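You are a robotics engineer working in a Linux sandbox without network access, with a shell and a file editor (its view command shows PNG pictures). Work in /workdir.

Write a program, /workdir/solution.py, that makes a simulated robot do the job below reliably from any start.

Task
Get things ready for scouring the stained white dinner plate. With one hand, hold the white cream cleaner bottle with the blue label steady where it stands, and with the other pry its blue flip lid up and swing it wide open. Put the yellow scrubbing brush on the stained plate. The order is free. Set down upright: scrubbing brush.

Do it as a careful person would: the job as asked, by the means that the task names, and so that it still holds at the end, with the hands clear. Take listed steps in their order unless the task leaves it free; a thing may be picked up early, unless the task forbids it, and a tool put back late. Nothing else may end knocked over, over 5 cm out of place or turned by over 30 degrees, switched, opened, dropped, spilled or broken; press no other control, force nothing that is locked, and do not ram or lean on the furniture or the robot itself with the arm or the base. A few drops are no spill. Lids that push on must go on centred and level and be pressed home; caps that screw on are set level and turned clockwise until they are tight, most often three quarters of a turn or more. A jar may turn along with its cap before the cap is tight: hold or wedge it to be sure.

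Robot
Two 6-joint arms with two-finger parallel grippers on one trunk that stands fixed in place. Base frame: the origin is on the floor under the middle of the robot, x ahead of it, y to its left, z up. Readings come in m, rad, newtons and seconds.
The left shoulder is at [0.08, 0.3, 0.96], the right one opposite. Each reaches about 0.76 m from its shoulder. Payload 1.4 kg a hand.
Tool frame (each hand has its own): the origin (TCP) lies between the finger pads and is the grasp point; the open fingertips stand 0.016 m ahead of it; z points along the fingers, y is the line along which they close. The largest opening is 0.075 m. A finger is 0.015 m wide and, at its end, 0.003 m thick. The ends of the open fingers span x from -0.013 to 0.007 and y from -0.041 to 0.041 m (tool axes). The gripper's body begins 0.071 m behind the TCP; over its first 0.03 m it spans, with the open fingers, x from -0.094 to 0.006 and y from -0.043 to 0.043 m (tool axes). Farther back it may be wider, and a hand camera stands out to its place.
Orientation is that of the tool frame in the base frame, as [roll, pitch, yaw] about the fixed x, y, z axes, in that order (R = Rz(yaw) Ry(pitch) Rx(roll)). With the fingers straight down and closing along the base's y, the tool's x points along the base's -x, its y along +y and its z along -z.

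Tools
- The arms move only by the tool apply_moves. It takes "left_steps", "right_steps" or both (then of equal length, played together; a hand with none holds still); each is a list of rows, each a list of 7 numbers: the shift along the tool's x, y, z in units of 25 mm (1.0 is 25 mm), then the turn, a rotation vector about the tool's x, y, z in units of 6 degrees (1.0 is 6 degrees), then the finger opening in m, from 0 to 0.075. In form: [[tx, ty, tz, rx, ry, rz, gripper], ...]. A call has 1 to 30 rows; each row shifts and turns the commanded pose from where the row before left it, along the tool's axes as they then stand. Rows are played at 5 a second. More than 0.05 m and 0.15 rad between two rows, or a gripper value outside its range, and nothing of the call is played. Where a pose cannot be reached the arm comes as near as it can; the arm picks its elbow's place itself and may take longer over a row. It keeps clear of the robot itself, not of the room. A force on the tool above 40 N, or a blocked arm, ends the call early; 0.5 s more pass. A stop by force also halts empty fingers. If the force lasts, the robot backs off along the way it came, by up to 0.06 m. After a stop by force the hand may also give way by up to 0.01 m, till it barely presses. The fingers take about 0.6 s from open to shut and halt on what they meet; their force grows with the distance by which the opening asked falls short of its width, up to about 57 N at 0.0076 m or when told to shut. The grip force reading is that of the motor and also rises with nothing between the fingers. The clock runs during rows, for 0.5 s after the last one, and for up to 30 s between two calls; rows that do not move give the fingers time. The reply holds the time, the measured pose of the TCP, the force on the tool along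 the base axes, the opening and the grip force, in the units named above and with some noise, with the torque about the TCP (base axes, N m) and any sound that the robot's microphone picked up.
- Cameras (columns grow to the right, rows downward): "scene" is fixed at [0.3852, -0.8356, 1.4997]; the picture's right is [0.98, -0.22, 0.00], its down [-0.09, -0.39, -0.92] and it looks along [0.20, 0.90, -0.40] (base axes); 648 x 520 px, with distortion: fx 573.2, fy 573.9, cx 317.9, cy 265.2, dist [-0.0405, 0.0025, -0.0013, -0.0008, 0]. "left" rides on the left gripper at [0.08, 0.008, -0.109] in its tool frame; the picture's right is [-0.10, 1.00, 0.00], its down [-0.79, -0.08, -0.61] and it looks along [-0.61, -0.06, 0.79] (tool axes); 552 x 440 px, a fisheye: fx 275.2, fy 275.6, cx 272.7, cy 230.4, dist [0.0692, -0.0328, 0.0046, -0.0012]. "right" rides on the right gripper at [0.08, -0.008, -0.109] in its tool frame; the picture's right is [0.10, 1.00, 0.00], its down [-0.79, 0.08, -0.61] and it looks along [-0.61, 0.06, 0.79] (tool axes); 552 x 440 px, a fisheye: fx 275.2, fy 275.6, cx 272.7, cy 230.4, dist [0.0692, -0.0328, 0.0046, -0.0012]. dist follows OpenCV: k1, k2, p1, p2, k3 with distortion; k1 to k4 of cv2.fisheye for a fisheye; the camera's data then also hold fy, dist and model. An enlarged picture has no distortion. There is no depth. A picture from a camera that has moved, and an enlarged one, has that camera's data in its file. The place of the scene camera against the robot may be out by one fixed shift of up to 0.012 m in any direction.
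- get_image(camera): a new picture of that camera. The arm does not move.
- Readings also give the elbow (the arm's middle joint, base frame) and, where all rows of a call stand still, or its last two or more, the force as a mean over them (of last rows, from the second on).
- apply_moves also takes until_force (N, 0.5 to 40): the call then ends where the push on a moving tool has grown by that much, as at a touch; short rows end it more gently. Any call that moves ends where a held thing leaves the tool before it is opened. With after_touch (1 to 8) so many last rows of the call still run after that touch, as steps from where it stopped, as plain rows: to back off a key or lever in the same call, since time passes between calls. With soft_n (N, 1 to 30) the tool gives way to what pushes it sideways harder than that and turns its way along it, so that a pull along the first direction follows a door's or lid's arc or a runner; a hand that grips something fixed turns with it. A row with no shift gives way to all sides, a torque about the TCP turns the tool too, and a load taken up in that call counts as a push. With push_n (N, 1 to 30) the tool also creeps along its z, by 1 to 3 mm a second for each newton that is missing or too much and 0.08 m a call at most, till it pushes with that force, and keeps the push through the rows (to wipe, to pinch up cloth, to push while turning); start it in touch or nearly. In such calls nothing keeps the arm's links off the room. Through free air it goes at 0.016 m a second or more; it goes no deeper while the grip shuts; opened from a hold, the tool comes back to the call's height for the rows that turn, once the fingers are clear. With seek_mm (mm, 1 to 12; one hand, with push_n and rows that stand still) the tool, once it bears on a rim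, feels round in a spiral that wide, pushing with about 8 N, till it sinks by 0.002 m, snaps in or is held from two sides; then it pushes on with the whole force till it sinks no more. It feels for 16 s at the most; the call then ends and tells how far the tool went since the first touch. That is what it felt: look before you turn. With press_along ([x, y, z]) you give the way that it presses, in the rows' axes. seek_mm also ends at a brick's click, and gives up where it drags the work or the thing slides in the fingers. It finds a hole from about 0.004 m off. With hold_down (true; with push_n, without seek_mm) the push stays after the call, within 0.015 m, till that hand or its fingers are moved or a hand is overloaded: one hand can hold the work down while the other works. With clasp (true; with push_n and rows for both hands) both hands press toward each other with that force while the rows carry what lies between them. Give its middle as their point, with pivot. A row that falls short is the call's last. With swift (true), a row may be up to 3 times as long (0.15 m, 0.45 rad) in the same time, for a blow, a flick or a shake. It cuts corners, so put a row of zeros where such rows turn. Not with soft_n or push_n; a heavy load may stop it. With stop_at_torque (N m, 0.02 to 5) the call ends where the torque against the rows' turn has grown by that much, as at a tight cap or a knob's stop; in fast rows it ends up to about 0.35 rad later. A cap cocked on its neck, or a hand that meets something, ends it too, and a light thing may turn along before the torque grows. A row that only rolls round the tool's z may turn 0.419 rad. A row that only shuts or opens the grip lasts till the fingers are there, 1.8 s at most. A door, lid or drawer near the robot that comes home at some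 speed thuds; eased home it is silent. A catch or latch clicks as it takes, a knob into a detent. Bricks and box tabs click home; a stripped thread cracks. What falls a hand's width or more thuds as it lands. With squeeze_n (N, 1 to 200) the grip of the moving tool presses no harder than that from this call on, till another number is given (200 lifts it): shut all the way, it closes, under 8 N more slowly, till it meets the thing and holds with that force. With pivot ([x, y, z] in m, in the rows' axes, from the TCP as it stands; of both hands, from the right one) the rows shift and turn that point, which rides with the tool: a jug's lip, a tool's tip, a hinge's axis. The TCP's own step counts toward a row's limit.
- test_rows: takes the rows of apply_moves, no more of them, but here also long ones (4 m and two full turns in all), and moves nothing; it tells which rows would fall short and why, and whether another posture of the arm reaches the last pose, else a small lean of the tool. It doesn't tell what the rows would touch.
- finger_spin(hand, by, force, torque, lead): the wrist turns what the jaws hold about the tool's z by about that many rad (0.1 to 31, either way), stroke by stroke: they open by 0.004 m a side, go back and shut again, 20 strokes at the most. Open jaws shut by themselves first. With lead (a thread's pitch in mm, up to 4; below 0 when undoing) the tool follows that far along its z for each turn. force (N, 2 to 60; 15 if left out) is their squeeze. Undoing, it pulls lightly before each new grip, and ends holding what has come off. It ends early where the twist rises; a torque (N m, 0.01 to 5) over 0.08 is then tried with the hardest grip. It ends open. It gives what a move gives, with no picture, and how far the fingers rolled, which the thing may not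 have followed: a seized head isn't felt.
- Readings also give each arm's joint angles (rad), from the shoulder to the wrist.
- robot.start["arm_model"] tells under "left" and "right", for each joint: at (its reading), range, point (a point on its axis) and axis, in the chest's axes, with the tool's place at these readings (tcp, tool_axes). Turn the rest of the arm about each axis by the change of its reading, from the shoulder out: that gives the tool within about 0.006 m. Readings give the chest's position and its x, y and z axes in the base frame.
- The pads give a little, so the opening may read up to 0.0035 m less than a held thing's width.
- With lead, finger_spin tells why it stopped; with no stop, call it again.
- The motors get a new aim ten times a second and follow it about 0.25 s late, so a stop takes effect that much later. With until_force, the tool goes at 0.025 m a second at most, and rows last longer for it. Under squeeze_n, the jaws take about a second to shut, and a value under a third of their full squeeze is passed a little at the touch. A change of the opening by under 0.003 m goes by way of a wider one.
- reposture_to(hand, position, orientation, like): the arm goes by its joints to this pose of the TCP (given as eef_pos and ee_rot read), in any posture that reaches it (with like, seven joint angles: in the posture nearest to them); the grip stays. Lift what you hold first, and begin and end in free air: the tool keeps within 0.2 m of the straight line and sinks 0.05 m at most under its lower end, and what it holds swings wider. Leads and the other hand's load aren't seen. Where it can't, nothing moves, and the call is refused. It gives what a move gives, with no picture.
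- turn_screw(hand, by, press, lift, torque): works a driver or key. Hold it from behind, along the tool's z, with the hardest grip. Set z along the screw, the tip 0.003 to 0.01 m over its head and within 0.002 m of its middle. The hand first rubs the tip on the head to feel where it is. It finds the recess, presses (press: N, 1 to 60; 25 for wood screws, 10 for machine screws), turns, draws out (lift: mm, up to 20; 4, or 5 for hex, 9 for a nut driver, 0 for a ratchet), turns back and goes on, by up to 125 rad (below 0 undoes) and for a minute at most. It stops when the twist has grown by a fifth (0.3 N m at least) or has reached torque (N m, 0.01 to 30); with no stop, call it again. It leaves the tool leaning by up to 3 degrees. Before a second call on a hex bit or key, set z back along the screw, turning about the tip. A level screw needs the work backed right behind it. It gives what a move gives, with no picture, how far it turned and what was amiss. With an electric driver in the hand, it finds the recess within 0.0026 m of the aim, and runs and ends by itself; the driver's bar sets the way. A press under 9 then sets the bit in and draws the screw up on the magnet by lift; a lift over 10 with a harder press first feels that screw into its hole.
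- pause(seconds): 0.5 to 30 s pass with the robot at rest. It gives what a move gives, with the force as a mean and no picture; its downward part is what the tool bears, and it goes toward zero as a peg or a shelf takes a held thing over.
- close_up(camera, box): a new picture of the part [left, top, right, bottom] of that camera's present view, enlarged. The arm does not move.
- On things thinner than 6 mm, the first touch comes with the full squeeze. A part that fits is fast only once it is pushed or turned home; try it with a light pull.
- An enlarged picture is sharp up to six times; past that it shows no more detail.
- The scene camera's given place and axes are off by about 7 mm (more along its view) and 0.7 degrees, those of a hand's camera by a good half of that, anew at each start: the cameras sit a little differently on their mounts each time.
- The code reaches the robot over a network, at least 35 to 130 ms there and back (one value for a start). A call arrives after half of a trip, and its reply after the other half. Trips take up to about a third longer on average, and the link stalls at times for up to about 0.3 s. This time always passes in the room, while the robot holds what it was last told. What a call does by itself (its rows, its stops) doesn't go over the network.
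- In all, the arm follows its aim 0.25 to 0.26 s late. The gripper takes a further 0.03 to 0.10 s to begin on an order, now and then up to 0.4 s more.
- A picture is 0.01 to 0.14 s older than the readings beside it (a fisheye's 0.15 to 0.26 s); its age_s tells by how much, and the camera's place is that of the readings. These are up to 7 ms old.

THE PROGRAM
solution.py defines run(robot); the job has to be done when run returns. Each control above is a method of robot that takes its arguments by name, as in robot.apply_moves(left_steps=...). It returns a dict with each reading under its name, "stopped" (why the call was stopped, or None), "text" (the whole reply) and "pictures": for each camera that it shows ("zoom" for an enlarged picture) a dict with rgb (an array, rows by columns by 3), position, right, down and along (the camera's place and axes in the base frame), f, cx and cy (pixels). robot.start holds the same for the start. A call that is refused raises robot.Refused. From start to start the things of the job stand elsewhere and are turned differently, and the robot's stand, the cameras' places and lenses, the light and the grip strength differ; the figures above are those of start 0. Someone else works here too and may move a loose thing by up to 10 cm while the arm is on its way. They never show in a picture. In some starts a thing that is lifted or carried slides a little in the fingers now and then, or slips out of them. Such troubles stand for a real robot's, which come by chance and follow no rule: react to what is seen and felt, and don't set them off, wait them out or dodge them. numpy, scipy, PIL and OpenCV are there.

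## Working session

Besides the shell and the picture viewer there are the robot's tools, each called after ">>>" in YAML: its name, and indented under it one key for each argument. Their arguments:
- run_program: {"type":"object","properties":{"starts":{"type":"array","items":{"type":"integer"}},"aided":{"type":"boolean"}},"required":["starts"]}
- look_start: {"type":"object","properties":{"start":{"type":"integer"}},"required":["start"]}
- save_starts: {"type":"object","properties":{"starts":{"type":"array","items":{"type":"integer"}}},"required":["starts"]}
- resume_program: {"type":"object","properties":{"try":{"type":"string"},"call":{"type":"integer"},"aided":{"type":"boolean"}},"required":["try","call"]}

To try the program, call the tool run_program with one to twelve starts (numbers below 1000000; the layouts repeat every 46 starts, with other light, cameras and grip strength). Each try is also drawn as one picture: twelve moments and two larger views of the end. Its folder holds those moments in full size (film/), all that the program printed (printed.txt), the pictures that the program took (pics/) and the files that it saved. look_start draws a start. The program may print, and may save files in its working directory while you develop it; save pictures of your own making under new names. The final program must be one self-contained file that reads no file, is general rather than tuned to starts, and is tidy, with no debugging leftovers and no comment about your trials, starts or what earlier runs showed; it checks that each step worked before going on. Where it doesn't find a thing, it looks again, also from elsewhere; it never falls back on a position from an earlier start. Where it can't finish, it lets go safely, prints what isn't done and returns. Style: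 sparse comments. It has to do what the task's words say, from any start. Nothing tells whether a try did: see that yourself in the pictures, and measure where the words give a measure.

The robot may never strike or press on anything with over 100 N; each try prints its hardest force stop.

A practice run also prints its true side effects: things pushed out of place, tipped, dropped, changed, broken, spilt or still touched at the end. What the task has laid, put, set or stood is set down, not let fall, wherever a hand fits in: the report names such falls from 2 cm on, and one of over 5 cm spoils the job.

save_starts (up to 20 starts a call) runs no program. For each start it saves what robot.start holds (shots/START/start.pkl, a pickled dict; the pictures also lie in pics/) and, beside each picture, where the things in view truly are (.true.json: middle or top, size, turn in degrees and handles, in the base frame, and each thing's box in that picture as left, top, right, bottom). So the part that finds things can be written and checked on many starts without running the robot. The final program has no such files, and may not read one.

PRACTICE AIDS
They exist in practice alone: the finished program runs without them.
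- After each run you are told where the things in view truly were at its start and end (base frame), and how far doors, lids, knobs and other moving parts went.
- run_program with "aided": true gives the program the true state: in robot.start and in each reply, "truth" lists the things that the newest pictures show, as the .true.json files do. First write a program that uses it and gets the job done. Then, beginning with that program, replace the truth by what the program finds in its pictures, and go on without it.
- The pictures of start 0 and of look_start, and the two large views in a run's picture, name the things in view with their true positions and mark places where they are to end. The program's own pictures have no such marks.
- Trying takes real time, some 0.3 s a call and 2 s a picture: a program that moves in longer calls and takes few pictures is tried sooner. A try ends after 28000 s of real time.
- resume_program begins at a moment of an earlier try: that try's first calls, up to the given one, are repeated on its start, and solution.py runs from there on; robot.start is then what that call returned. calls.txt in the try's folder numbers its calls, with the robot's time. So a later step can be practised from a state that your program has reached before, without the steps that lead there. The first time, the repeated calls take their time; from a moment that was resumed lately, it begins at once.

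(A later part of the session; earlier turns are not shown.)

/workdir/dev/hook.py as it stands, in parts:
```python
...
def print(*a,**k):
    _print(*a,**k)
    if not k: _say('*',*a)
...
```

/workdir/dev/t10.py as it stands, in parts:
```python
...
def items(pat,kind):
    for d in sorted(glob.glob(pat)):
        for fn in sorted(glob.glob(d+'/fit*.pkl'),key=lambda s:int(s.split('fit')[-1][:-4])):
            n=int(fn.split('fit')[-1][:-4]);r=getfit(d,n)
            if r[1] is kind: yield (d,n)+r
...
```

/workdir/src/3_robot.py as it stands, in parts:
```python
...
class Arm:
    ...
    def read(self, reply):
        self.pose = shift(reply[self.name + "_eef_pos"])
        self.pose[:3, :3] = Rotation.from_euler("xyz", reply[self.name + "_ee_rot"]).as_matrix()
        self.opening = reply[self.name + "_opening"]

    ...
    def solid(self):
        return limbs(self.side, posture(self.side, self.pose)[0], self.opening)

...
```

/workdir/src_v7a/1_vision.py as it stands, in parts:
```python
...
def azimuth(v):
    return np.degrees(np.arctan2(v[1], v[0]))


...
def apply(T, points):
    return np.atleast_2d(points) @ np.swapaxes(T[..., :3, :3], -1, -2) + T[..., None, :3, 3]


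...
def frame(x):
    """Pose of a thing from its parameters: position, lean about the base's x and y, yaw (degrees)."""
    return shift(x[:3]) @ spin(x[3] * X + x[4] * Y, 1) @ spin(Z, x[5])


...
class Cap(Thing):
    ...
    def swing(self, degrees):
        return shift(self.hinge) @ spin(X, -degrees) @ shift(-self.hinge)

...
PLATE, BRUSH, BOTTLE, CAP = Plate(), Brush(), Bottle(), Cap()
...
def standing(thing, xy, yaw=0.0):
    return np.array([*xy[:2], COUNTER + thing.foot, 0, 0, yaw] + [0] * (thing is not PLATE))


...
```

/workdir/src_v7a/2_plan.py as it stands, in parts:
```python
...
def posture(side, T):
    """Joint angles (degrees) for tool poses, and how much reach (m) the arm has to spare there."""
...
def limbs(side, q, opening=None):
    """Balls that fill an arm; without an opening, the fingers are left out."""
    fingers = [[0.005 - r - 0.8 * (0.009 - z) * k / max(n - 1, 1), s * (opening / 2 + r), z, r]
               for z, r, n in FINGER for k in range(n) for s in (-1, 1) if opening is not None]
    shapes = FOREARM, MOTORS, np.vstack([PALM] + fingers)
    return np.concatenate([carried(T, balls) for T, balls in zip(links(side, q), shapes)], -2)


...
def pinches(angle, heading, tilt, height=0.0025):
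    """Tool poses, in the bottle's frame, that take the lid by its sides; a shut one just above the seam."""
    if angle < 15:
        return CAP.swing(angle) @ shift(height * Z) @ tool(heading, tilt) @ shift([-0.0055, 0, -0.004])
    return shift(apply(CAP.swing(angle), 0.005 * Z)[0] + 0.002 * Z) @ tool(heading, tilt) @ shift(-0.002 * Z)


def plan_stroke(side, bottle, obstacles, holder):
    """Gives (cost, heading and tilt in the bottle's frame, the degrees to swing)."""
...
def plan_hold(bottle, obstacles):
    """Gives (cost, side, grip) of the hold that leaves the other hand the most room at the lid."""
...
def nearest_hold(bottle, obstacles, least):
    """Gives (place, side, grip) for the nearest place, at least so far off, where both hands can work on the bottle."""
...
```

```bash
cd /workdir; cat > dev/t75.py <<'E'
import sys,glob,os
os.environ['OMP_NUM_THREADS']='1'
import numpy as np
sys.dont_write_bytecode=True
sys.path.insert(0,'dev');from lay import LAY
from scipy.spatial import cKDTree,ConvexHull,Delaunay
exec(''.join(open(f).read() for f in sorted(glob.glob((sys.argv[1] if len(sys.argv)>1 else 'src')+'/[0-9]*.py'))))
def cloud(v,h=0.003):
    v=np.array(v,float);D=Delaunay(v);g=np.stack(np.meshgrid(*[np.arange(a,b+h,h) for a,b in zip(v.min(0),v.max(0))]),-1).reshape(-1,3);return np.vstack([v,g[D.find_simplex(g)>=0]])
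def box(x,y,z): return cloud(list(product(x,y,z)),0.005)
def hand(w):
    P={}
    for s in (1,-1):
        f=np.array([[.007,0,.016],[-.006,0,.016],[.007,.003,.016],[-.006,.003,.016],[-.094,0,-.062],[-.094,.008,-.062],[-.094,0,-.071],[-.094,.008,-.071],[.007,0,-.071],[.007,.024,-.071],[.007,.024,-.062],[-.04,.02,-.071]])
        f[:,1]=s*(f[:,1]+w/2);P['f%d'%s]=cloud(f)
    P['palm']=box((-.094,.006),(-.043,.043),(-.101,-.071));P['cam']=box((.064,.096),(-.016,.016),(-.125,-.093));P['stalk']=box((0,.07),(-.006,.006),(-.125,-.113))
    return P
def true_gap(A,wa,B,wb):
    a={k:apply(A,v) for k,v in H[wa].items()};b={k:cKDTree(apply(B,v)) for k,v in H[wb].items()}
    return min((t.query(p)[0].min(),ka,kb) for ka,p in a.items() for kb,t in b.items())
H={w:hand(w) for w in(0.06,0.046)}
def one(s):
    T=LAY[s];b=T['cream cleaner'];x=standing(BOTTLE,b['centre'],b['yaw']);pl=standing(PLATE,T['dinner plate']['centre'])
    obs=np.vstack([PLATE.solid(pl),BRUSH.solid(standing(BRUSH,pl,10))])
    place,side,grip=nearest_hold(x,obs,0.04 if s==27 else 0);x=place
    cost=plan_hold(x,obs)[0]
    Hd=frame(x)@grip;hb=limbs(side,posture(side,Hd)[0],0.046);o=f'{s:2d} c{cost:4.1f} {side:2d} h{azimuth(grip[:3,2]):4.0f} t{np.degrees(np.arcsin(-grip[2,2])):3.0f} z{grip[2,3]*1000:4.0f}';worst=1
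    for ang in (0,25,60,112):
        c,h,t,turn=plan_stroke(-side,np.r_[x[:6],ang],obs,hb);S=frame(x)@pinches(ang,h,t);E=frame(x)@CAP.swing(turn)@pinches(ang,h,t)
        g=min(true_gap(P,0.06,Hd,0.046) for P in (S,E));worst=min(worst,g[0])
        o+=f' | {c:4.1f} h{h:4.0f} t{t:3.0f} +{turn} g{g[0]*1000:2.0f}'+(f' {g[1]}/{g[2]}' if ang==0 else '')
    return worst,o
if __name__=='__main__':
    from multiprocessing import Pool
    R=Pool(2).map(one,range(46),1)
    for w,o in sorted(R)[:16]: print(o)
E
time python dev/t75.py
```

```text
25 c12.2 -1 h -36 t-26 z -34 |  4.4 h-106 t 30 +24 g 5 f-1/f-1 |  3.1 h -98 t 30 +24 g 7 |  2.5 h-106 t 30 +24 g11 |  3.2 h -82 t 36 +24 g 7
38 c16.7 -1 h  48 t-18 z -32 |  7.1 h -66 t  6 +24 g 6 f-1/f1 |  3.7 h -58 t 12 +36 g10 |  2.9 h -58 t 12 +36 g19 |  3.0 h -58 t  6 +24 g23
35 c10.2  1 h  -7 t 12 z-107 |  4.3 h  82 t-12 +24 g11 f1/f-1 |  2.7 h  82 t-18 +24 g 9 |  3.2 h  82 t-18 +24 g 8 |  4.6 h  82 t -6 +12 g 9
 7 c15.9 -1 h 120 t-26 z -34 |  6.4 h  50 t 12 +24 g 8 f-1/f-1 |  4.8 h  50 t 12 +24 g15 |  3.6 h  58 t  6 +24 g13 |  3.7 h  50 t  6 +24 g20
27 c19.2 -1 h 108 t-26 z -34 |  6.1 h  58 t 18 +24 g 8 f-1/f1 |  4.8 h  58 t 12 +24 g 9 |  3.7 h  50 t 12 +24 g19 |  3.9 h  50 t 12 +24 g26
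40 c13.5 -1 h 108 t-26 z -34 |  5.0 h  58 t 18 +36 g 8 f-1/f1 |  3.6 h  58 t 18 +36 g16 |  3.4 h  50 t 12 +36 g19 |  3.4 h  50 t 12 +36 g26
33 c16.4 -1 h  96 t-26 z -34 |  6.5 h  50 t 30 +36 g 9 f-1/f-1 |  4.9 h  50 t 24 +36 g17 |  4.7 h  50 t 30 +24 g26 |  4.5 h  50 t 30 +24 g31
14 c 3.8 -1 h 180 t 12 z-107 |  1.8 h  90 t-12 +36 g12 f-1/f1 |  1.3 h  90 t-12 +36 g12 |  1.1 h  90 t -6 +24 g16 |  1.7 h  90 t  0 +24 g17
34 c 5.3  1 h   0 t 12 z-107 |  2.4 h  98 t-12 +24 g18 f1/f-1 |  1.7 h  90 t-12 +24 g12 |  1.7 h  90 t-12 +24 g13 |  2.9 h  98 t -6 +12 g18
 6 c 5.7  1 h 180 t 12 z-107 |  3.6 h -90 t  0 +24 g12 f1/f-1 |  2.5 h -90 t  0 +24 g14 |  1.5 h -90 t  0 +24 g21 |  1.1 h -90 t  0 +24 g24
 4 c 3.1 -1 h   0 t 12 z-107 |  1.6 h -82 t 18 +36 g12 f-1/f1 |  1.1 h -82 t 18 +36 g16 |  0.8 h -74 t 18 +36 g19 |  0.9 h -74 t 18 +36 g20
43 c 4.6 -1 h   0 t  4 z -89 |  2.4 h -74 t 18 +36 g14 f-1/f1 |  1.7 h -74 t 18 +36 g17 |  1.3 h -66 t 24 +36 g23 |  1.5 h -74 t 12 +24 g28
10 c 4.7 -1 h   0 t  4 z -89 |  2.4 h -74 t 18 +36 g14 f-1/f1 |  1.8 h -74 t 18 +36 g17 |  1.5 h -74 t 12 +24 g23 |  1.5 h -74 t 12 +24 g28
42 c 4.5  1 h   0 t 12 z-107 |  2.1 h  98 t-18 +36 g16 f1/f-1 |  1.4 h  98 t-12 +24 g17 |  1.2 h  98 t-12 +24 g19 |  2.3 h  98 t-12 +24 g14
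29 c 4.3  1 h   0 t 12 z-107 |  2.0 h  98 t-18 +36 g16 f1/f-1 |  1.4 h  98 t-12 +24 g17 |  1.1 h  98 t-12 +24 g19 |  2.1 h  98 t-12 +24 g14
30 c 4.3 -1 h   0 t  4 z -89 |  2.0 h -66 t 30 +36 g15 f-1/palm |  1.8 h -66 t 24 +36 g15 |  1.2 h -66 t 24 +36 g23 |  1.6 h -66 t 24 +36 g27
real	1m3.270s
user	2m0.843s
sys	0m0.739s
```

```bash
cd /workdir; ls; ls src dev | head -150; wc -l src/*.py; cat dev/build.sh
```

```text
dev
pics
runs
shots
solution.py
src
src_v1
src_v2
src_v3
src_v4
src_v5
src_v6
src_v7a
start0
dev:
a.png
a.txt
b.txt
base.py
botfit.py
brushfit.py
build.sh
capdim.py
data.py
e50.py
e51.py
ed.py
exp.py
fallen.pkl
far_hook.py
final_v5.py
final_v6.py
finger_hook.py
fits.sh
hook.py
kin.py
last.sh
lay.py
lay_hook.py
lean_hook.py
lidlog.py
m.png
m2.png
m3.png
m63.png
m64.png
mont.py
reach.py
refit.py
roll_hook.py
sheet0.png
sheet1.png
sheet2.png
sheet3.png
sheet4.png
sheet5.png
sheet6.png
sheet7.png
showlog.py
sum.py
summ.py
t1.py
t10.py
t11.py
t12.py
t13.py
t14.py
t15.py
t16.py
t17.py
t18.py
t19.py
t2.py
t20.py
t21.py
t22.py
t23.py
t24.py
t25.py
t26.py
t26b.py
t27.py
t28.py
t29.py
t3.py
t30.py
t31.py
t32.py
t33.py
t34.py
t35.pkl
t35.py
t36.py
t37.py
t38.py
t39.py
t4.py
t40.py
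t5.py
t50.pkl
t50.py
t51.py
t52.py
t53.py
t6.py
t60.py
t61.py
t62.py
t7.py
t70.py
t71.py
t72.py
t73.py
t74.py
t75.py
t8.py
t9.py
util.py
v2.py
vis.py

src:
1_vision.py
2_plan.py
3_robot.py
  452 src/1_vision.py
  309 src/2_plan.py
  485 src/3_robot.py
 1246 total
cd /workdir; cat src/[0-9]*.py > solution.py
if [ "$1" != final ]; then cat dev/hook.py >> solution.py; echo "_VERBOSE=${1:-0}" >> solution.py; [ -n "$2" ] && cat $2 >> solution.py; fi; python -c "import ast;ast.parse(open('solution.py').read())"
```

```bash
cd /workdir; cat src/1_vision.py
```

```text
"""Sets the scrubbing brush on the stained plate, then holds the cream cleaner and opens its flip lid."""
import copy
from collections import namedtuple
from itertools import product

import cv2
import numpy as np
from numpy.linalg import inv, norm
from scipy.ndimage import gaussian_filter1d, map_coordinates
from scipy.spatial.distance import cdist
from scipy.spatial.transform import Rotation

X, Y, Z = np.eye(3)
COUNTER = 0.90


def unit(v):
    return v / (norm(v, axis=-1, keepdims=True) + 1e-12)


def wrap(degrees):
    return (degrees + 180) % 360 - 180


def azimuth(v):
    return np.degrees(np.arctan2(v[1], v[0]))


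def shift(offset):
    T = np.tile(np.eye(4), np.shape(offset)[:-1] + (1, 1))
    T[..., :3, 3] = offset
    return T


def spin(axis, degrees):
    T = np.tile(np.eye(4), np.shape(degrees) + (1, 1))
    turns = np.multiply.outer(np.radians(np.ravel(degrees)), axis)
    T[..., :3, :3] = Rotation.from_rotvec(turns).as_matrix().reshape(np.shape(degrees) + (3, 3))
    return T


def along(axis, lengths):
    return shift(np.multiply.outer(lengths, axis))


def apply(T, points):
    return np.atleast_2d(points) @ np.swapaxes(T[..., :3, :3], -1, -2) + T[..., None, :3, 3]


def carried(T, balls):
    centres = apply(T, balls[:, :3])
    return np.concatenate([centres, np.broadcast_to(balls[:, 3:], centres.shape[:-1] + (1,))], -1)


def frame(x):
    """Pose of a thing from its parameters: position, lean about the base's x and y, yaw (degrees)."""
    return shift(x[:3]) @ spin(x[3] * X + x[4] * Y, 1) @ spin(Z, x[5])


# ---------------------------------------------------------------- pictures

class View:
    def __init__(self, picture, offset=0.0):
        self.rgb = cv2.GaussianBlur(picture["rgb"].astype(np.float32), (0, 0), 0.8)
        self.size = np.array(self.rgb.shape[1::-1])
        self.pos = np.array(picture["position"], float) + offset
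        u, _, v = np.linalg.svd(np.array([picture["right"], picture["down"], picture["along"]], float))
        self.axes = u @ v
        self.f = np.array([picture["f"], picture.get("fy", picture["f"])])
        self.c = np.array([picture["cx"], picture["cy"]])
        self.fisheye = picture.get("model") == "fisheye"
        self.k = list(picture.get("dist", []))[:4 if self.fisheye else 2]
        self.clear = np.ones(self.rgb.shape[:2], np.float32)

    def hide(self, balls, target):
        """Leaves out the pixels covered by those of the balls that are nearer than the target."""
        centres = balls[:, :3] - self.pos
        tangent = norm(centres, axis=1) ** 2 - balls[:, 3] ** 2
        near = (tangent > 0) & (norm(centres[:, :2], axis=1) < norm((target - self.pos)[:2]))
        rays = self.ray(np.stack(np.meshgrid(*(np.arange(1.5, n, 4) for n in self.size)), -1))
        free = (rays @ centres[near].T < np.sqrt(tangent[near])).all(-1)
        self.clear = cv2.resize(free.astype(np.float32), tuple(self.size))
        return self

    def moved(self, T):
        view = copy.copy(self)
        view.pos, view.axes = apply(T, self.pos)[0], self.axes @ T[:3, :3].T
        return view

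    def gain(self, t):
        return np.polyval(self.k[::-1] + [1], np.minimum(t * t, 2.5))

    def project(self, points):
        d = (points - self.pos) @ self.axes.T
        r = np.hypot(d[..., 0], d[..., 1]) + 1e-12
        t = np.arctan2(r, d[..., 2]) if self.fisheye else r / np.maximum(d[..., 2], 0.01)
        return d[..., :2] * (t * self.gain(t) / r)[..., None] * self.f + self.c

    def ray(self, uv):
        m = (uv - self.c) / self.f
        t = r = norm(m, axis=-1, keepdims=True) + 1e-12
        for _ in range(8):
            t = r / self.gain(t)
        t = t if self.fisheye else np.arctan(t)
        return np.concatenate([m / r * np.sin(t), np.cos(t)], -1) @ self.axes

    def scale(self, point):
        """Pixels per metre at a point."""
        side = unit(np.cross(point - self.pos, self.axes[1]))
        return norm(self.project(point + 1e-3 * side) - self.project(point)) * 1e3

    def inside(self, uv, margin=0):
        return np.all((uv >= margin) & (uv <= self.size - 1 - margin), -1)

    def box(self, points, margin):
        """Left, top, right and bottom of the pixels within a margin (m) of the points."""
        uv, r = self.project(np.atleast_2d(points)), max(margin * self.scale(np.atleast_2d(points).mean(0)), 12)
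        corners = np.clip(uv.min(0) - r, 0, self.size - 24), np.clip(uv.max(0) + r, 24, self.size)
        return np.hstack(corners).astype(int).tolist()


def sample(image, uv):
    if image.ndim == 3:
        return np.stack([sample(image[..., k], uv) for k in range(image.shape[2])], -1)
    return map_coordinates(image, [uv[..., 1], uv[..., 0]], order=1, mode="nearest")


def shrink(image, size):
    return cv2.resize(image, tuple(size), interpolation=cv2.INTER_AREA)


def ramp(x, low, high):
    return np.clip((x - low) / (high - low), 0, 1)


def blue(rgb):
    r, b = np.maximum(rgb[..., 0], 0.75 * rgb[..., 1]), rgb[..., 2]
    grey = (abs(b - r) < 0.15 * r) & (r > 50)
    if grey.any():
        b = b * np.median(r[grey] / b[grey])
    return ramp((b - r) / (b + r + 30), 0.05, 0.17)


def yellow(rgb):
    r, g, b = rgb[..., 0], rgb[..., 1], rgb[..., 2]
    warm = np.minimum(r, g)
    return ramp((warm - b) / (warm + b + 40), 0.10, 0.24) * ramp(r / (g + 1), 0.92, 1.0) * ramp(warm, 35, 60)


def china(rgb):
    """White, or the yellow of a brush that stands on it."""
    low, high = rgb.min(-1), rgb.max(-1)
    white = ramp(low / np.percentile(low[::4, ::4], 98), 0.35, 0.6) * ramp(low / (high + 1), 0.55, 0.7)
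    return np.maximum(white, 0.6 * yellow(rgb))


class Silhouette:
    """A thing's coloured convex parts in a picture, less the blinds that hide them."""

    def __init__(self, view, thing, x):
        parts, blinds = thing.visible(apply(inv(frame(x)), view.pos)[0])
        self.view, self.vertices = view, np.vstack(parts + blinds)
        self.blind = np.arange(len(parts + blinds)) >= len(parts)
        self.points = thing.placed(x, self.vertices)
        self.uv = np.clip(view.project(self.points), -9000, 9000).astype(np.float32)
        ends = np.cumsum([0] + [len(part) for part in parts + blinds])
        self.hulls = [a + cv2.convexHull(self.uv[a:b], returnPoints=False)[:, 0] for a, b in zip(ends, ends[1:])]

    def mask(self, size):
        mask = np.zeros(2 * size[::-1], np.uint8)
        for hull, blind in zip(self.hulls, self.blind):
            corners = (self.uv[hull] + 0.5) * 2 * size / self.view.size - 0.5
            cv2.fillConvexPoly(mask, np.round(corners * 16).astype(np.int32), 0 if blind else 255, shift=4)
        return shrink(mask, size).astype(np.float32) / 255

    def outline(self, gap):
        """Samples along the edge, a gap (m) apart: two vertices, the share of the second and the outward normal."""
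        i, j = np.hstack(self.hulls), np.hstack([np.roll(hull, -1) for hull in self.hulls])
        owner = np.repeat(np.arange(len(self.hulls)), [len(hull) for hull in self.hulls])
        edge = self.uv[j] - self.uv[i]
        length = norm(self.points[j] - self.points[i], axis=1) + 1e-9
        run = np.cumsum(length)
        at = np.arange(gap / 2, run[-1], gap)
        e = np.searchsorted(run, at)
        share, normal = np.c_[1 - (run[e] - at) / length[e]], unit(edge[e, ::-1] * [1, -1])
        probe = self.view.project(self.points[i[e]] * (1 - share) + self.points[j[e]] * share) + 0.3 * normal
        q = probe[:, None] - self.uv[i]
        firsts = np.searchsorted(owner, np.arange(len(self.hulls)))
        within = np.minimum.reduceat(edge[:, 0] * q[..., 1] - edge[:, 1] * q[..., 0], firsts, 1) > 0
        blind = self.blind[owner[e]]
        keep = (within.any(1) == blind) & ~within[:, self.blind].any(1)
        keep &= self.view.inside(probe, 4) & (sample(self.view.clear, probe) > 0.5)
        return i[e][keep], j[e][keep], share[keep], np.where(blind[:, None], -normal, normal)[keep]


def search(view, tone, thing, guesses, radius):
    """Slides the silhouette of each guess over the picture; gives (overlap, parameters), the best first."""
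    found, maps = [], {}
    for x in guesses:
        middle = apply(frame(x), thing.middle)[0]
        px = view.scale(middle)
        step = max(1, int(px * thing.grain))
        size, r = view.size // step, int(radius * px / step) + 1
        if step not in maps:
            maps[step] = [shrink(tone * view.clear, size), shrink(1 - view.clear, size)]
        mask = Silhouette(view, thing, x).mask(size)
        if mask.sum() < 20:
            continue
        u, v, w, h = cv2.boundingRect((mask > 0).astype(np.uint8))
        rim = int(0.02 * px / step) + 1
        mask = np.pad(mask[v:v + h, u:u + w], rim)
        around = cv2.dilate(mask, np.ones((2 * rim + 1, 2 * rim + 1))) - mask
        shown, hidden = (np.pad(m, r + rim)[v:v + h + 2 * (r + rim), u:u + w + 2 * (r + rim)] for m in maps[step])
        inner, outer, lost = (cv2.matchTemplate(image, template, cv2.TM_CCORR)
                              for image, template in ((shown, mask), (shown, around), (hidden, mask)))
        _, overlap, _, at = cv2.minMaxLoc(inner / (mask.sum() + outer - 0.8 * lost))
        ray = view.ray(view.project(middle) + (np.array(at) - r) * view.size / size)
        moved = view.pos + ray * norm(middle - view.pos) - middle
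        found.append((overlap, np.r_[x[:3] + moved, x[3:]]))
    return sorted(found, key=lambda item: -item[0])


def fit(view, tone, thing, prior, spread, reaches, start=None):
    """Pulls the silhouette onto the picture's edges; gives the share of it that matches and the parameters."""
    x, spread, match = np.array(prior if start is None else start, float), np.array(spread, float), 0.0
    px = view.scale(apply(frame(x), thing.middle)[0])
    for reach in np.maximum(np.array(reaches) * px, 2.5):
        shape = Silhouette(view, thing, x)
        i, j, share, normal = shape.outline(thing.grain)
        if len(i) < 12:
            return 0.0, x

        def pixels(y):
            points = thing.placed(y, shape.vertices)
            return view.project(points[i] * (1 - share) + points[j] * share)

        uv = pixels(x)
        t, dt = np.linspace(-2 * reach, 2 * reach, 41, retstep=True)
        line = uv[:, None] + t[:, None] * normal[:, None]
        if reach > max(0.0025 * px, 2.5):
            edge = np.maximum(-gaussian_filter1d(sample(tone, line), 1.2, axis=1, order=1), 0)
        else:
            slope = gaussian_filter1d(np.sqrt(sample(view.rgb, line) + 4), 1.2, axis=1, order=1)
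            slope = norm(slope, axis=2) / dt
            sides = sample(tone, uv[:, None] + np.c_[[-2, -1, 1, 2]] * (0.001 * px + 1.5) * normal[:, None])
            edge = slope / (slope + 0.5) * ramp(sides[:, :2].max(1) - sides[:, 2:].min(1), 0, 0.4)[:, None]
        k = np.argmax((edge * np.exp(-0.3 * (t / reach) ** 2))[:, 1:-1], 1) + 1
        a, b, c = (edge[np.arange(len(k)), k + d] for d in (-1, 0, 1))
        offset = t[k] + dt * np.clip(0.5 * (a - c) / (a - 2 * b + c - 1e-9), -1, 1)
        weight = ramp(b / (np.percentile(b, 75) + 1e-6), 0.15, 0.6)
        jac = np.stack([((pixels(x + 0.01 * d) - uv) * normal).sum(1) * 100 for d in np.diag(spread)], 1)
        noise, move = max(0.8, reach / 4), np.zeros(len(x))
        for n in range(8):
            miss = (offset - jac @ move) / noise / (1 + 3 / (1 + n))
            weighted = jac.T * weight / (1 + miss ** 2) ** 2 / noise ** 2 * min(1, 60 / len(i))
            move = np.linalg.solve(weighted @ jac + np.eye(len(x)), weighted @ offset + (prior - x) / spread)
        x = x + move * spread
        match = np.mean((weight > 0) & (abs(offset - jac @ move) < 1 + 0.0004 * px))
    return match, x


# ---------------------------------------------------------------- the things, as convex parts

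def ring(radius, z, n=40):
    a = np.linspace(0, 2 * np.pi, n, endpoint=False)
    return np.column_stack([np.column_stack([np.cos(a), np.sin(a)]) * radius, np.full(n, z)])


class Thing:
    farthest, foot = 1.0, 0.0
    least, likely, sure = 0.3, 0.45, 0.62  # qualities of a fit: to follow it, to accept it, to look no further

    def visible(self, eye):
        return self.parts, []

    def stances(self, x):
        """The ways it may rest there, each with the doubt that it must overcome."""
        return [(x, 0)]

    def whole(self, view, x):
        """Whether the view shows the part that tells it from other things of its colour."""
        return True

    def pose(self, x):
        return frame(x)

    def placed(self, x, vertices):
        return apply(self.pose(x), vertices)

    def corners(self, x):
        return self.placed(x, np.vstack(self.parts))

    def solid(self, x):
        return carried(self.pose(x), self.balls)


class Plate(Thing):
    name, colour, middle, grain, yaws = "plate", staticmethod(china), 0.02 * Z, 0.005, [0]
    parts = [np.vstack([ring(0.135, 0.024), ring(0.135, 0.021), ring(0.08, 0.0)])]
    balls = np.array([[*p, 0.014] for p in np.vstack([ring(0.122, 0.012, 36), ring(0.095, 0.006, 24)])])


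class Brush(Thing):
    """The origin lies under its middle and x runs toward its point. A seventh parameter is its roll."""
    name, colour, middle, grain = "brush", staticmethod(yellow), 0.04 * Z, 0.003
    yaws, farthest, least, sure = range(0, 360, 15), 0.9, 0.5, 0.75
    fallen, propped, leaning = 105.5, 80, 25  # its roll: handle on the counter, on the plate's rim, in the air
    bar, block = np.array([-0.0096, 0, 0.0743]), np.array([-0.005, 0.012, 0.018])
    balls = np.array([[x, 0, z, r] for x in np.linspace(-0.055, 0.05, 5) for z, r in ((0.025, 0.032), (0.066, 0.019))])

    def __init__(self):
        plan = np.array([[-81.6, 17], [-76.6, 23.2], [37.6, 31.6], [53.6, 28.6], [78.6, 8.3], [81.6, 4]])
        plan = np.vstack([plan, plan * [1, -1]])
        inner = plan - 2.4 * unit(plan * [0.2, 1])
        layers = ((inner, 23.3), (plan, 25.7), (plan, 33.3), (inner, 35.7))
        block = np.vstack([np.column_stack([edge, np.full(len(edge), z)]) for edge, z in layers])
        path = np.array([[-65.7, 35.7], [-66.7, 59.9], [-61.5, 70], [-51.7, 74.3],
                         [32.5, 74.3], [42.3, 70], [49.9, 59.9], [54.3, 35.7]])
        way = unit(np.diff(path, axis=0))
        way = unit(np.vstack([way[:1], way[1:] + way[:-1], way[-1:]]))
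        c, s = ring(1, 0, 12).T[:2]
        cuts = [np.column_stack([p[0] - 9.7 * d[1] * c, 14.4 * s, p[1] + 9.7 * d[0] * c]) for p, d in zip(path, way)]
        self.parts = [part / 1000 for part in [block] + [np.vstack(pair) for pair in zip(cuts, cuts[1:])]]

    def stances(self, x):
        rolls = (self.fallen, 0.05), (self.propped, 0.08), (self.leaning, 0.12)
        return [(np.r_[x[:6], 0], 0)] + [(np.r_[x[:6], way * roll], doubt) for roll, doubt in rolls for way in (1, -1)]

    def upright(self, x):
        return abs(x[6]) < 30

    def pose(self, x):
        side = x[6] / self.fallen
        return frame(x) @ shift([0, 0.04 * side, 0.037 * abs(side)]) @ spin(Y, -4.6 * abs(side)) @ spin(X, x[6])


class Cap(Thing):
    """The origin is the middle of the seam and the lid's tab faces -y. A seventh parameter is the lid's angle."""
    name, colour, middle, grain = "lid", staticmethod(blue), 0.01 * Z, 0.001
    hinge = np.array([0, 0.020, 0.002])
    lid = np.vstack([ring(0.01955, 0), ring(0.01955, 0.0085), ring(0.019, 0.0099), ring(0.0176, 0.0105)])
    tab = np.array(list(product((-0.006, 0.006), (-0.018, -0.0235), (0.003, 0.005))))
    parts = [lid, tab, np.vstack([ring(0.01955, 0), ring(0.01955, -0.0137)])]
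    neck = np.vstack([ring(0.0168, -0.0137), ring(0.0175, -0.03)])
    shoulder = np.vstack([ring(0.017, -0.018), ring([0.0325, 0.0225], -0.042), ring([0.039, 0.0245], -0.056)])

    def swing(self, degrees):
        return shift(self.hinge) @ spin(X, -degrees) @ shift(-self.hinge)

    def visible(self, eye):
        return self.parts[:3], [self.neck, self.shoulder] if eye[2] < -0.0137 else []

    def placed(self, x, vertices):
        n = len(self.lid) + len(self.tab)
        return super().placed(x, np.vstack([apply(self.swing(x[6]), vertices[:n]), vertices[n:]]))


class Bottle(Cap):
    """The cap with the blue of the front and back labels."""
    name, middle, grain, yaws, farthest = "bottle", -0.08 * Z, 0.002, range(0, 360, 15), 0.85
    foot = 0.205
    balls = np.array([[x, 0, z, 0.025] for x in (-0.017, 0.017) for z in np.linspace(-0.185, -0.06, 6)]
                     + [[0, 0, -0.035, 0.027], [0, 0, -0.003, 0.023]])

    def __init__(self):
        self.parts, self.normals = list(Cap.parts), []
        for side, half, top, bottom in ((-1, 0.0378, -0.071, -0.186), (1, 0.0345, -0.089, -0.180)):
            xs = half * np.array([-1, -0.91, -0.75, -0.45, 0, 0.45, 0.75, 0.91, 1])
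            edge = np.column_stack([xs, side * 0.0234 * (1 - abs(xs / 0.04) ** 2.6) ** (1 / 2.6), 0 * xs])
            for k, (a, b) in enumerate(zip(edge, edge[1:])):
                solid = side < 0 or k in (0, 7)
                for band in [(top, bottom)] if solid else [(top, top - 0.01), (bottom + 0.003, bottom)]:
                    self.parts.append(np.array([p + z * Z for p in (a, b) for z in band]))
                    self.normals.append(side * unit(np.cross(Z, b - a)))

    def visible(self, eye):
        cap, blinds = super().visible(eye)
        labels = [part for part, normal in zip(self.parts[3:], self.normals) if unit(eye - part[0]) @ normal > 0.03]
        return cap + labels, blinds[:1]

    def whole(self, view, x):
        return sample(blue(view.rgb), view.project(apply(frame(x), ring(0.012, -0.006)))).mean() > 0.3


PLATE, BRUSH, BOTTLE, CAP = Plate(), Brush(), Bottle(), Cap()
LID_ANGLES = range(0, 151, 10)


def standing(thing, xy, yaw=0.0):
    return np.array([*xy[:2], COUNTER + thing.foot, 0, 0, yaw] + [0] * (thing is not PLATE))


def turned(x, yaws):
    return [np.r_[x[:5], yaw, x[6:]] for yaw in yaws]


def candidates(view, thing):
    """Places on the counter where the thing may stand, the likeliest first."""
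    tone, guesses, places = thing.colour(view.rgb), [], []
    for xy in product(np.arange(0.35, 0.96, 0.1), np.arange(-0.75, 0.56, 0.1)):
        x = standing(thing, xy)
        middle = x[:3] + thing.middle
        left, top, right, bottom = view.box(middle, 0.05)
        ahead = unit(middle - view.pos) @ view.axes[2] > 0.5
        if ahead and view.inside(view.project(middle)) and tone[top:bottom, left:right].max() > 0.7:
            guesses += turned(x, thing.yaws[::3])
    for overlap, x in search(view, tone, thing, guesses, 0.06):
        ray = x[:3] + thing.middle - view.pos
        x[:3] += ray * (standing(thing, x)[2] - x[2]) / min(ray[2], -0.05)
        fresh = all(norm(x[:2] - other[:2]) > 0.1 for other in places)
        if overlap > 0.15 and fresh and norm(x[:2]) < thing.farthest:
            places.append(x)
    return places[:3]


def locate(view, thing, guesses, radius, spread):
    """Best fit near the guesses: its quality, from 0 to 1, and its parameters."""
    tone, best = thing.colour(view.rgb), (0.0, guesses[0])
    for _, x in search(view, tone, thing, guesses, radius)[:5]:
        prior = np.r_[guesses[0][:5], x[5:]]
        match, x = fit(view, tone, thing, prior, spread[:len(x)], [0.008, 0.006, 0.004, 0.003, 0.002, 0.001], x)
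        for overlap, _ in search(view, tone, thing, [x], 0):
            best = max(best, (np.sqrt(match * max(overlap, 0)), x), key=lambda item: item[0])
    return best


def locate_lid(view, x, angles):
    """Fits the cap at each of the lid's angles; those near x's own are preferred."""
    fits = [locate(view, CAP, [np.r_[x[:6], angle]], 0.012, [0.008] * 3 + [1.5, 1.5, 2, 2 if angle > 8 else 0.2])
            for angle in angles]
    return max(fits, key=lambda item: item[0] - 0.002 * min(abs(item[1][6] - x[6]), 35))


FINGERTIPS = np.array([[0.0045, -0.0392, 0.015], [0.0045, 0.0392, 0.015]])


def mount_error(view):
    """The shift of a hand's camera that puts the open fingertips where they are seen; all in the tool frame."""
    grey, across, known = view.rgb.mean(2), [], []
    for tip in FINGERTIPS:
        r = int(0.014 * view.scale(tip))
        left, top = np.maximum(view.project(tip).astype(int) - r, 0)
        patch = grey[top:top + 2 * r, left:left + 2 * r]
        _, labels = cv2.connectedComponents((patch < 0.55 * np.percentile(patch[:r // 2], 25)).astype(np.uint8))
        v, u = np.nonzero(labels == np.bincount(labels[-1], minlength=2)[1:].argmax() + 1)
        if len(v) < 100 or v.min() == 0:
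            return None
        ray = view.ray(np.array([left + u[v < v.min() + r / 12].mean(), top + v.min()]))
        across.append(np.eye(3) - np.outer(ray, ray))
        known.append(across[-1] @ (tip - view.pos))
    error, residual = np.linalg.lstsq(np.vstack(across), np.hstack(known), rcond=None)[:2]
    return error if residual[0] < 0.002 ** 2 and norm(error) < 0.025 else None
```

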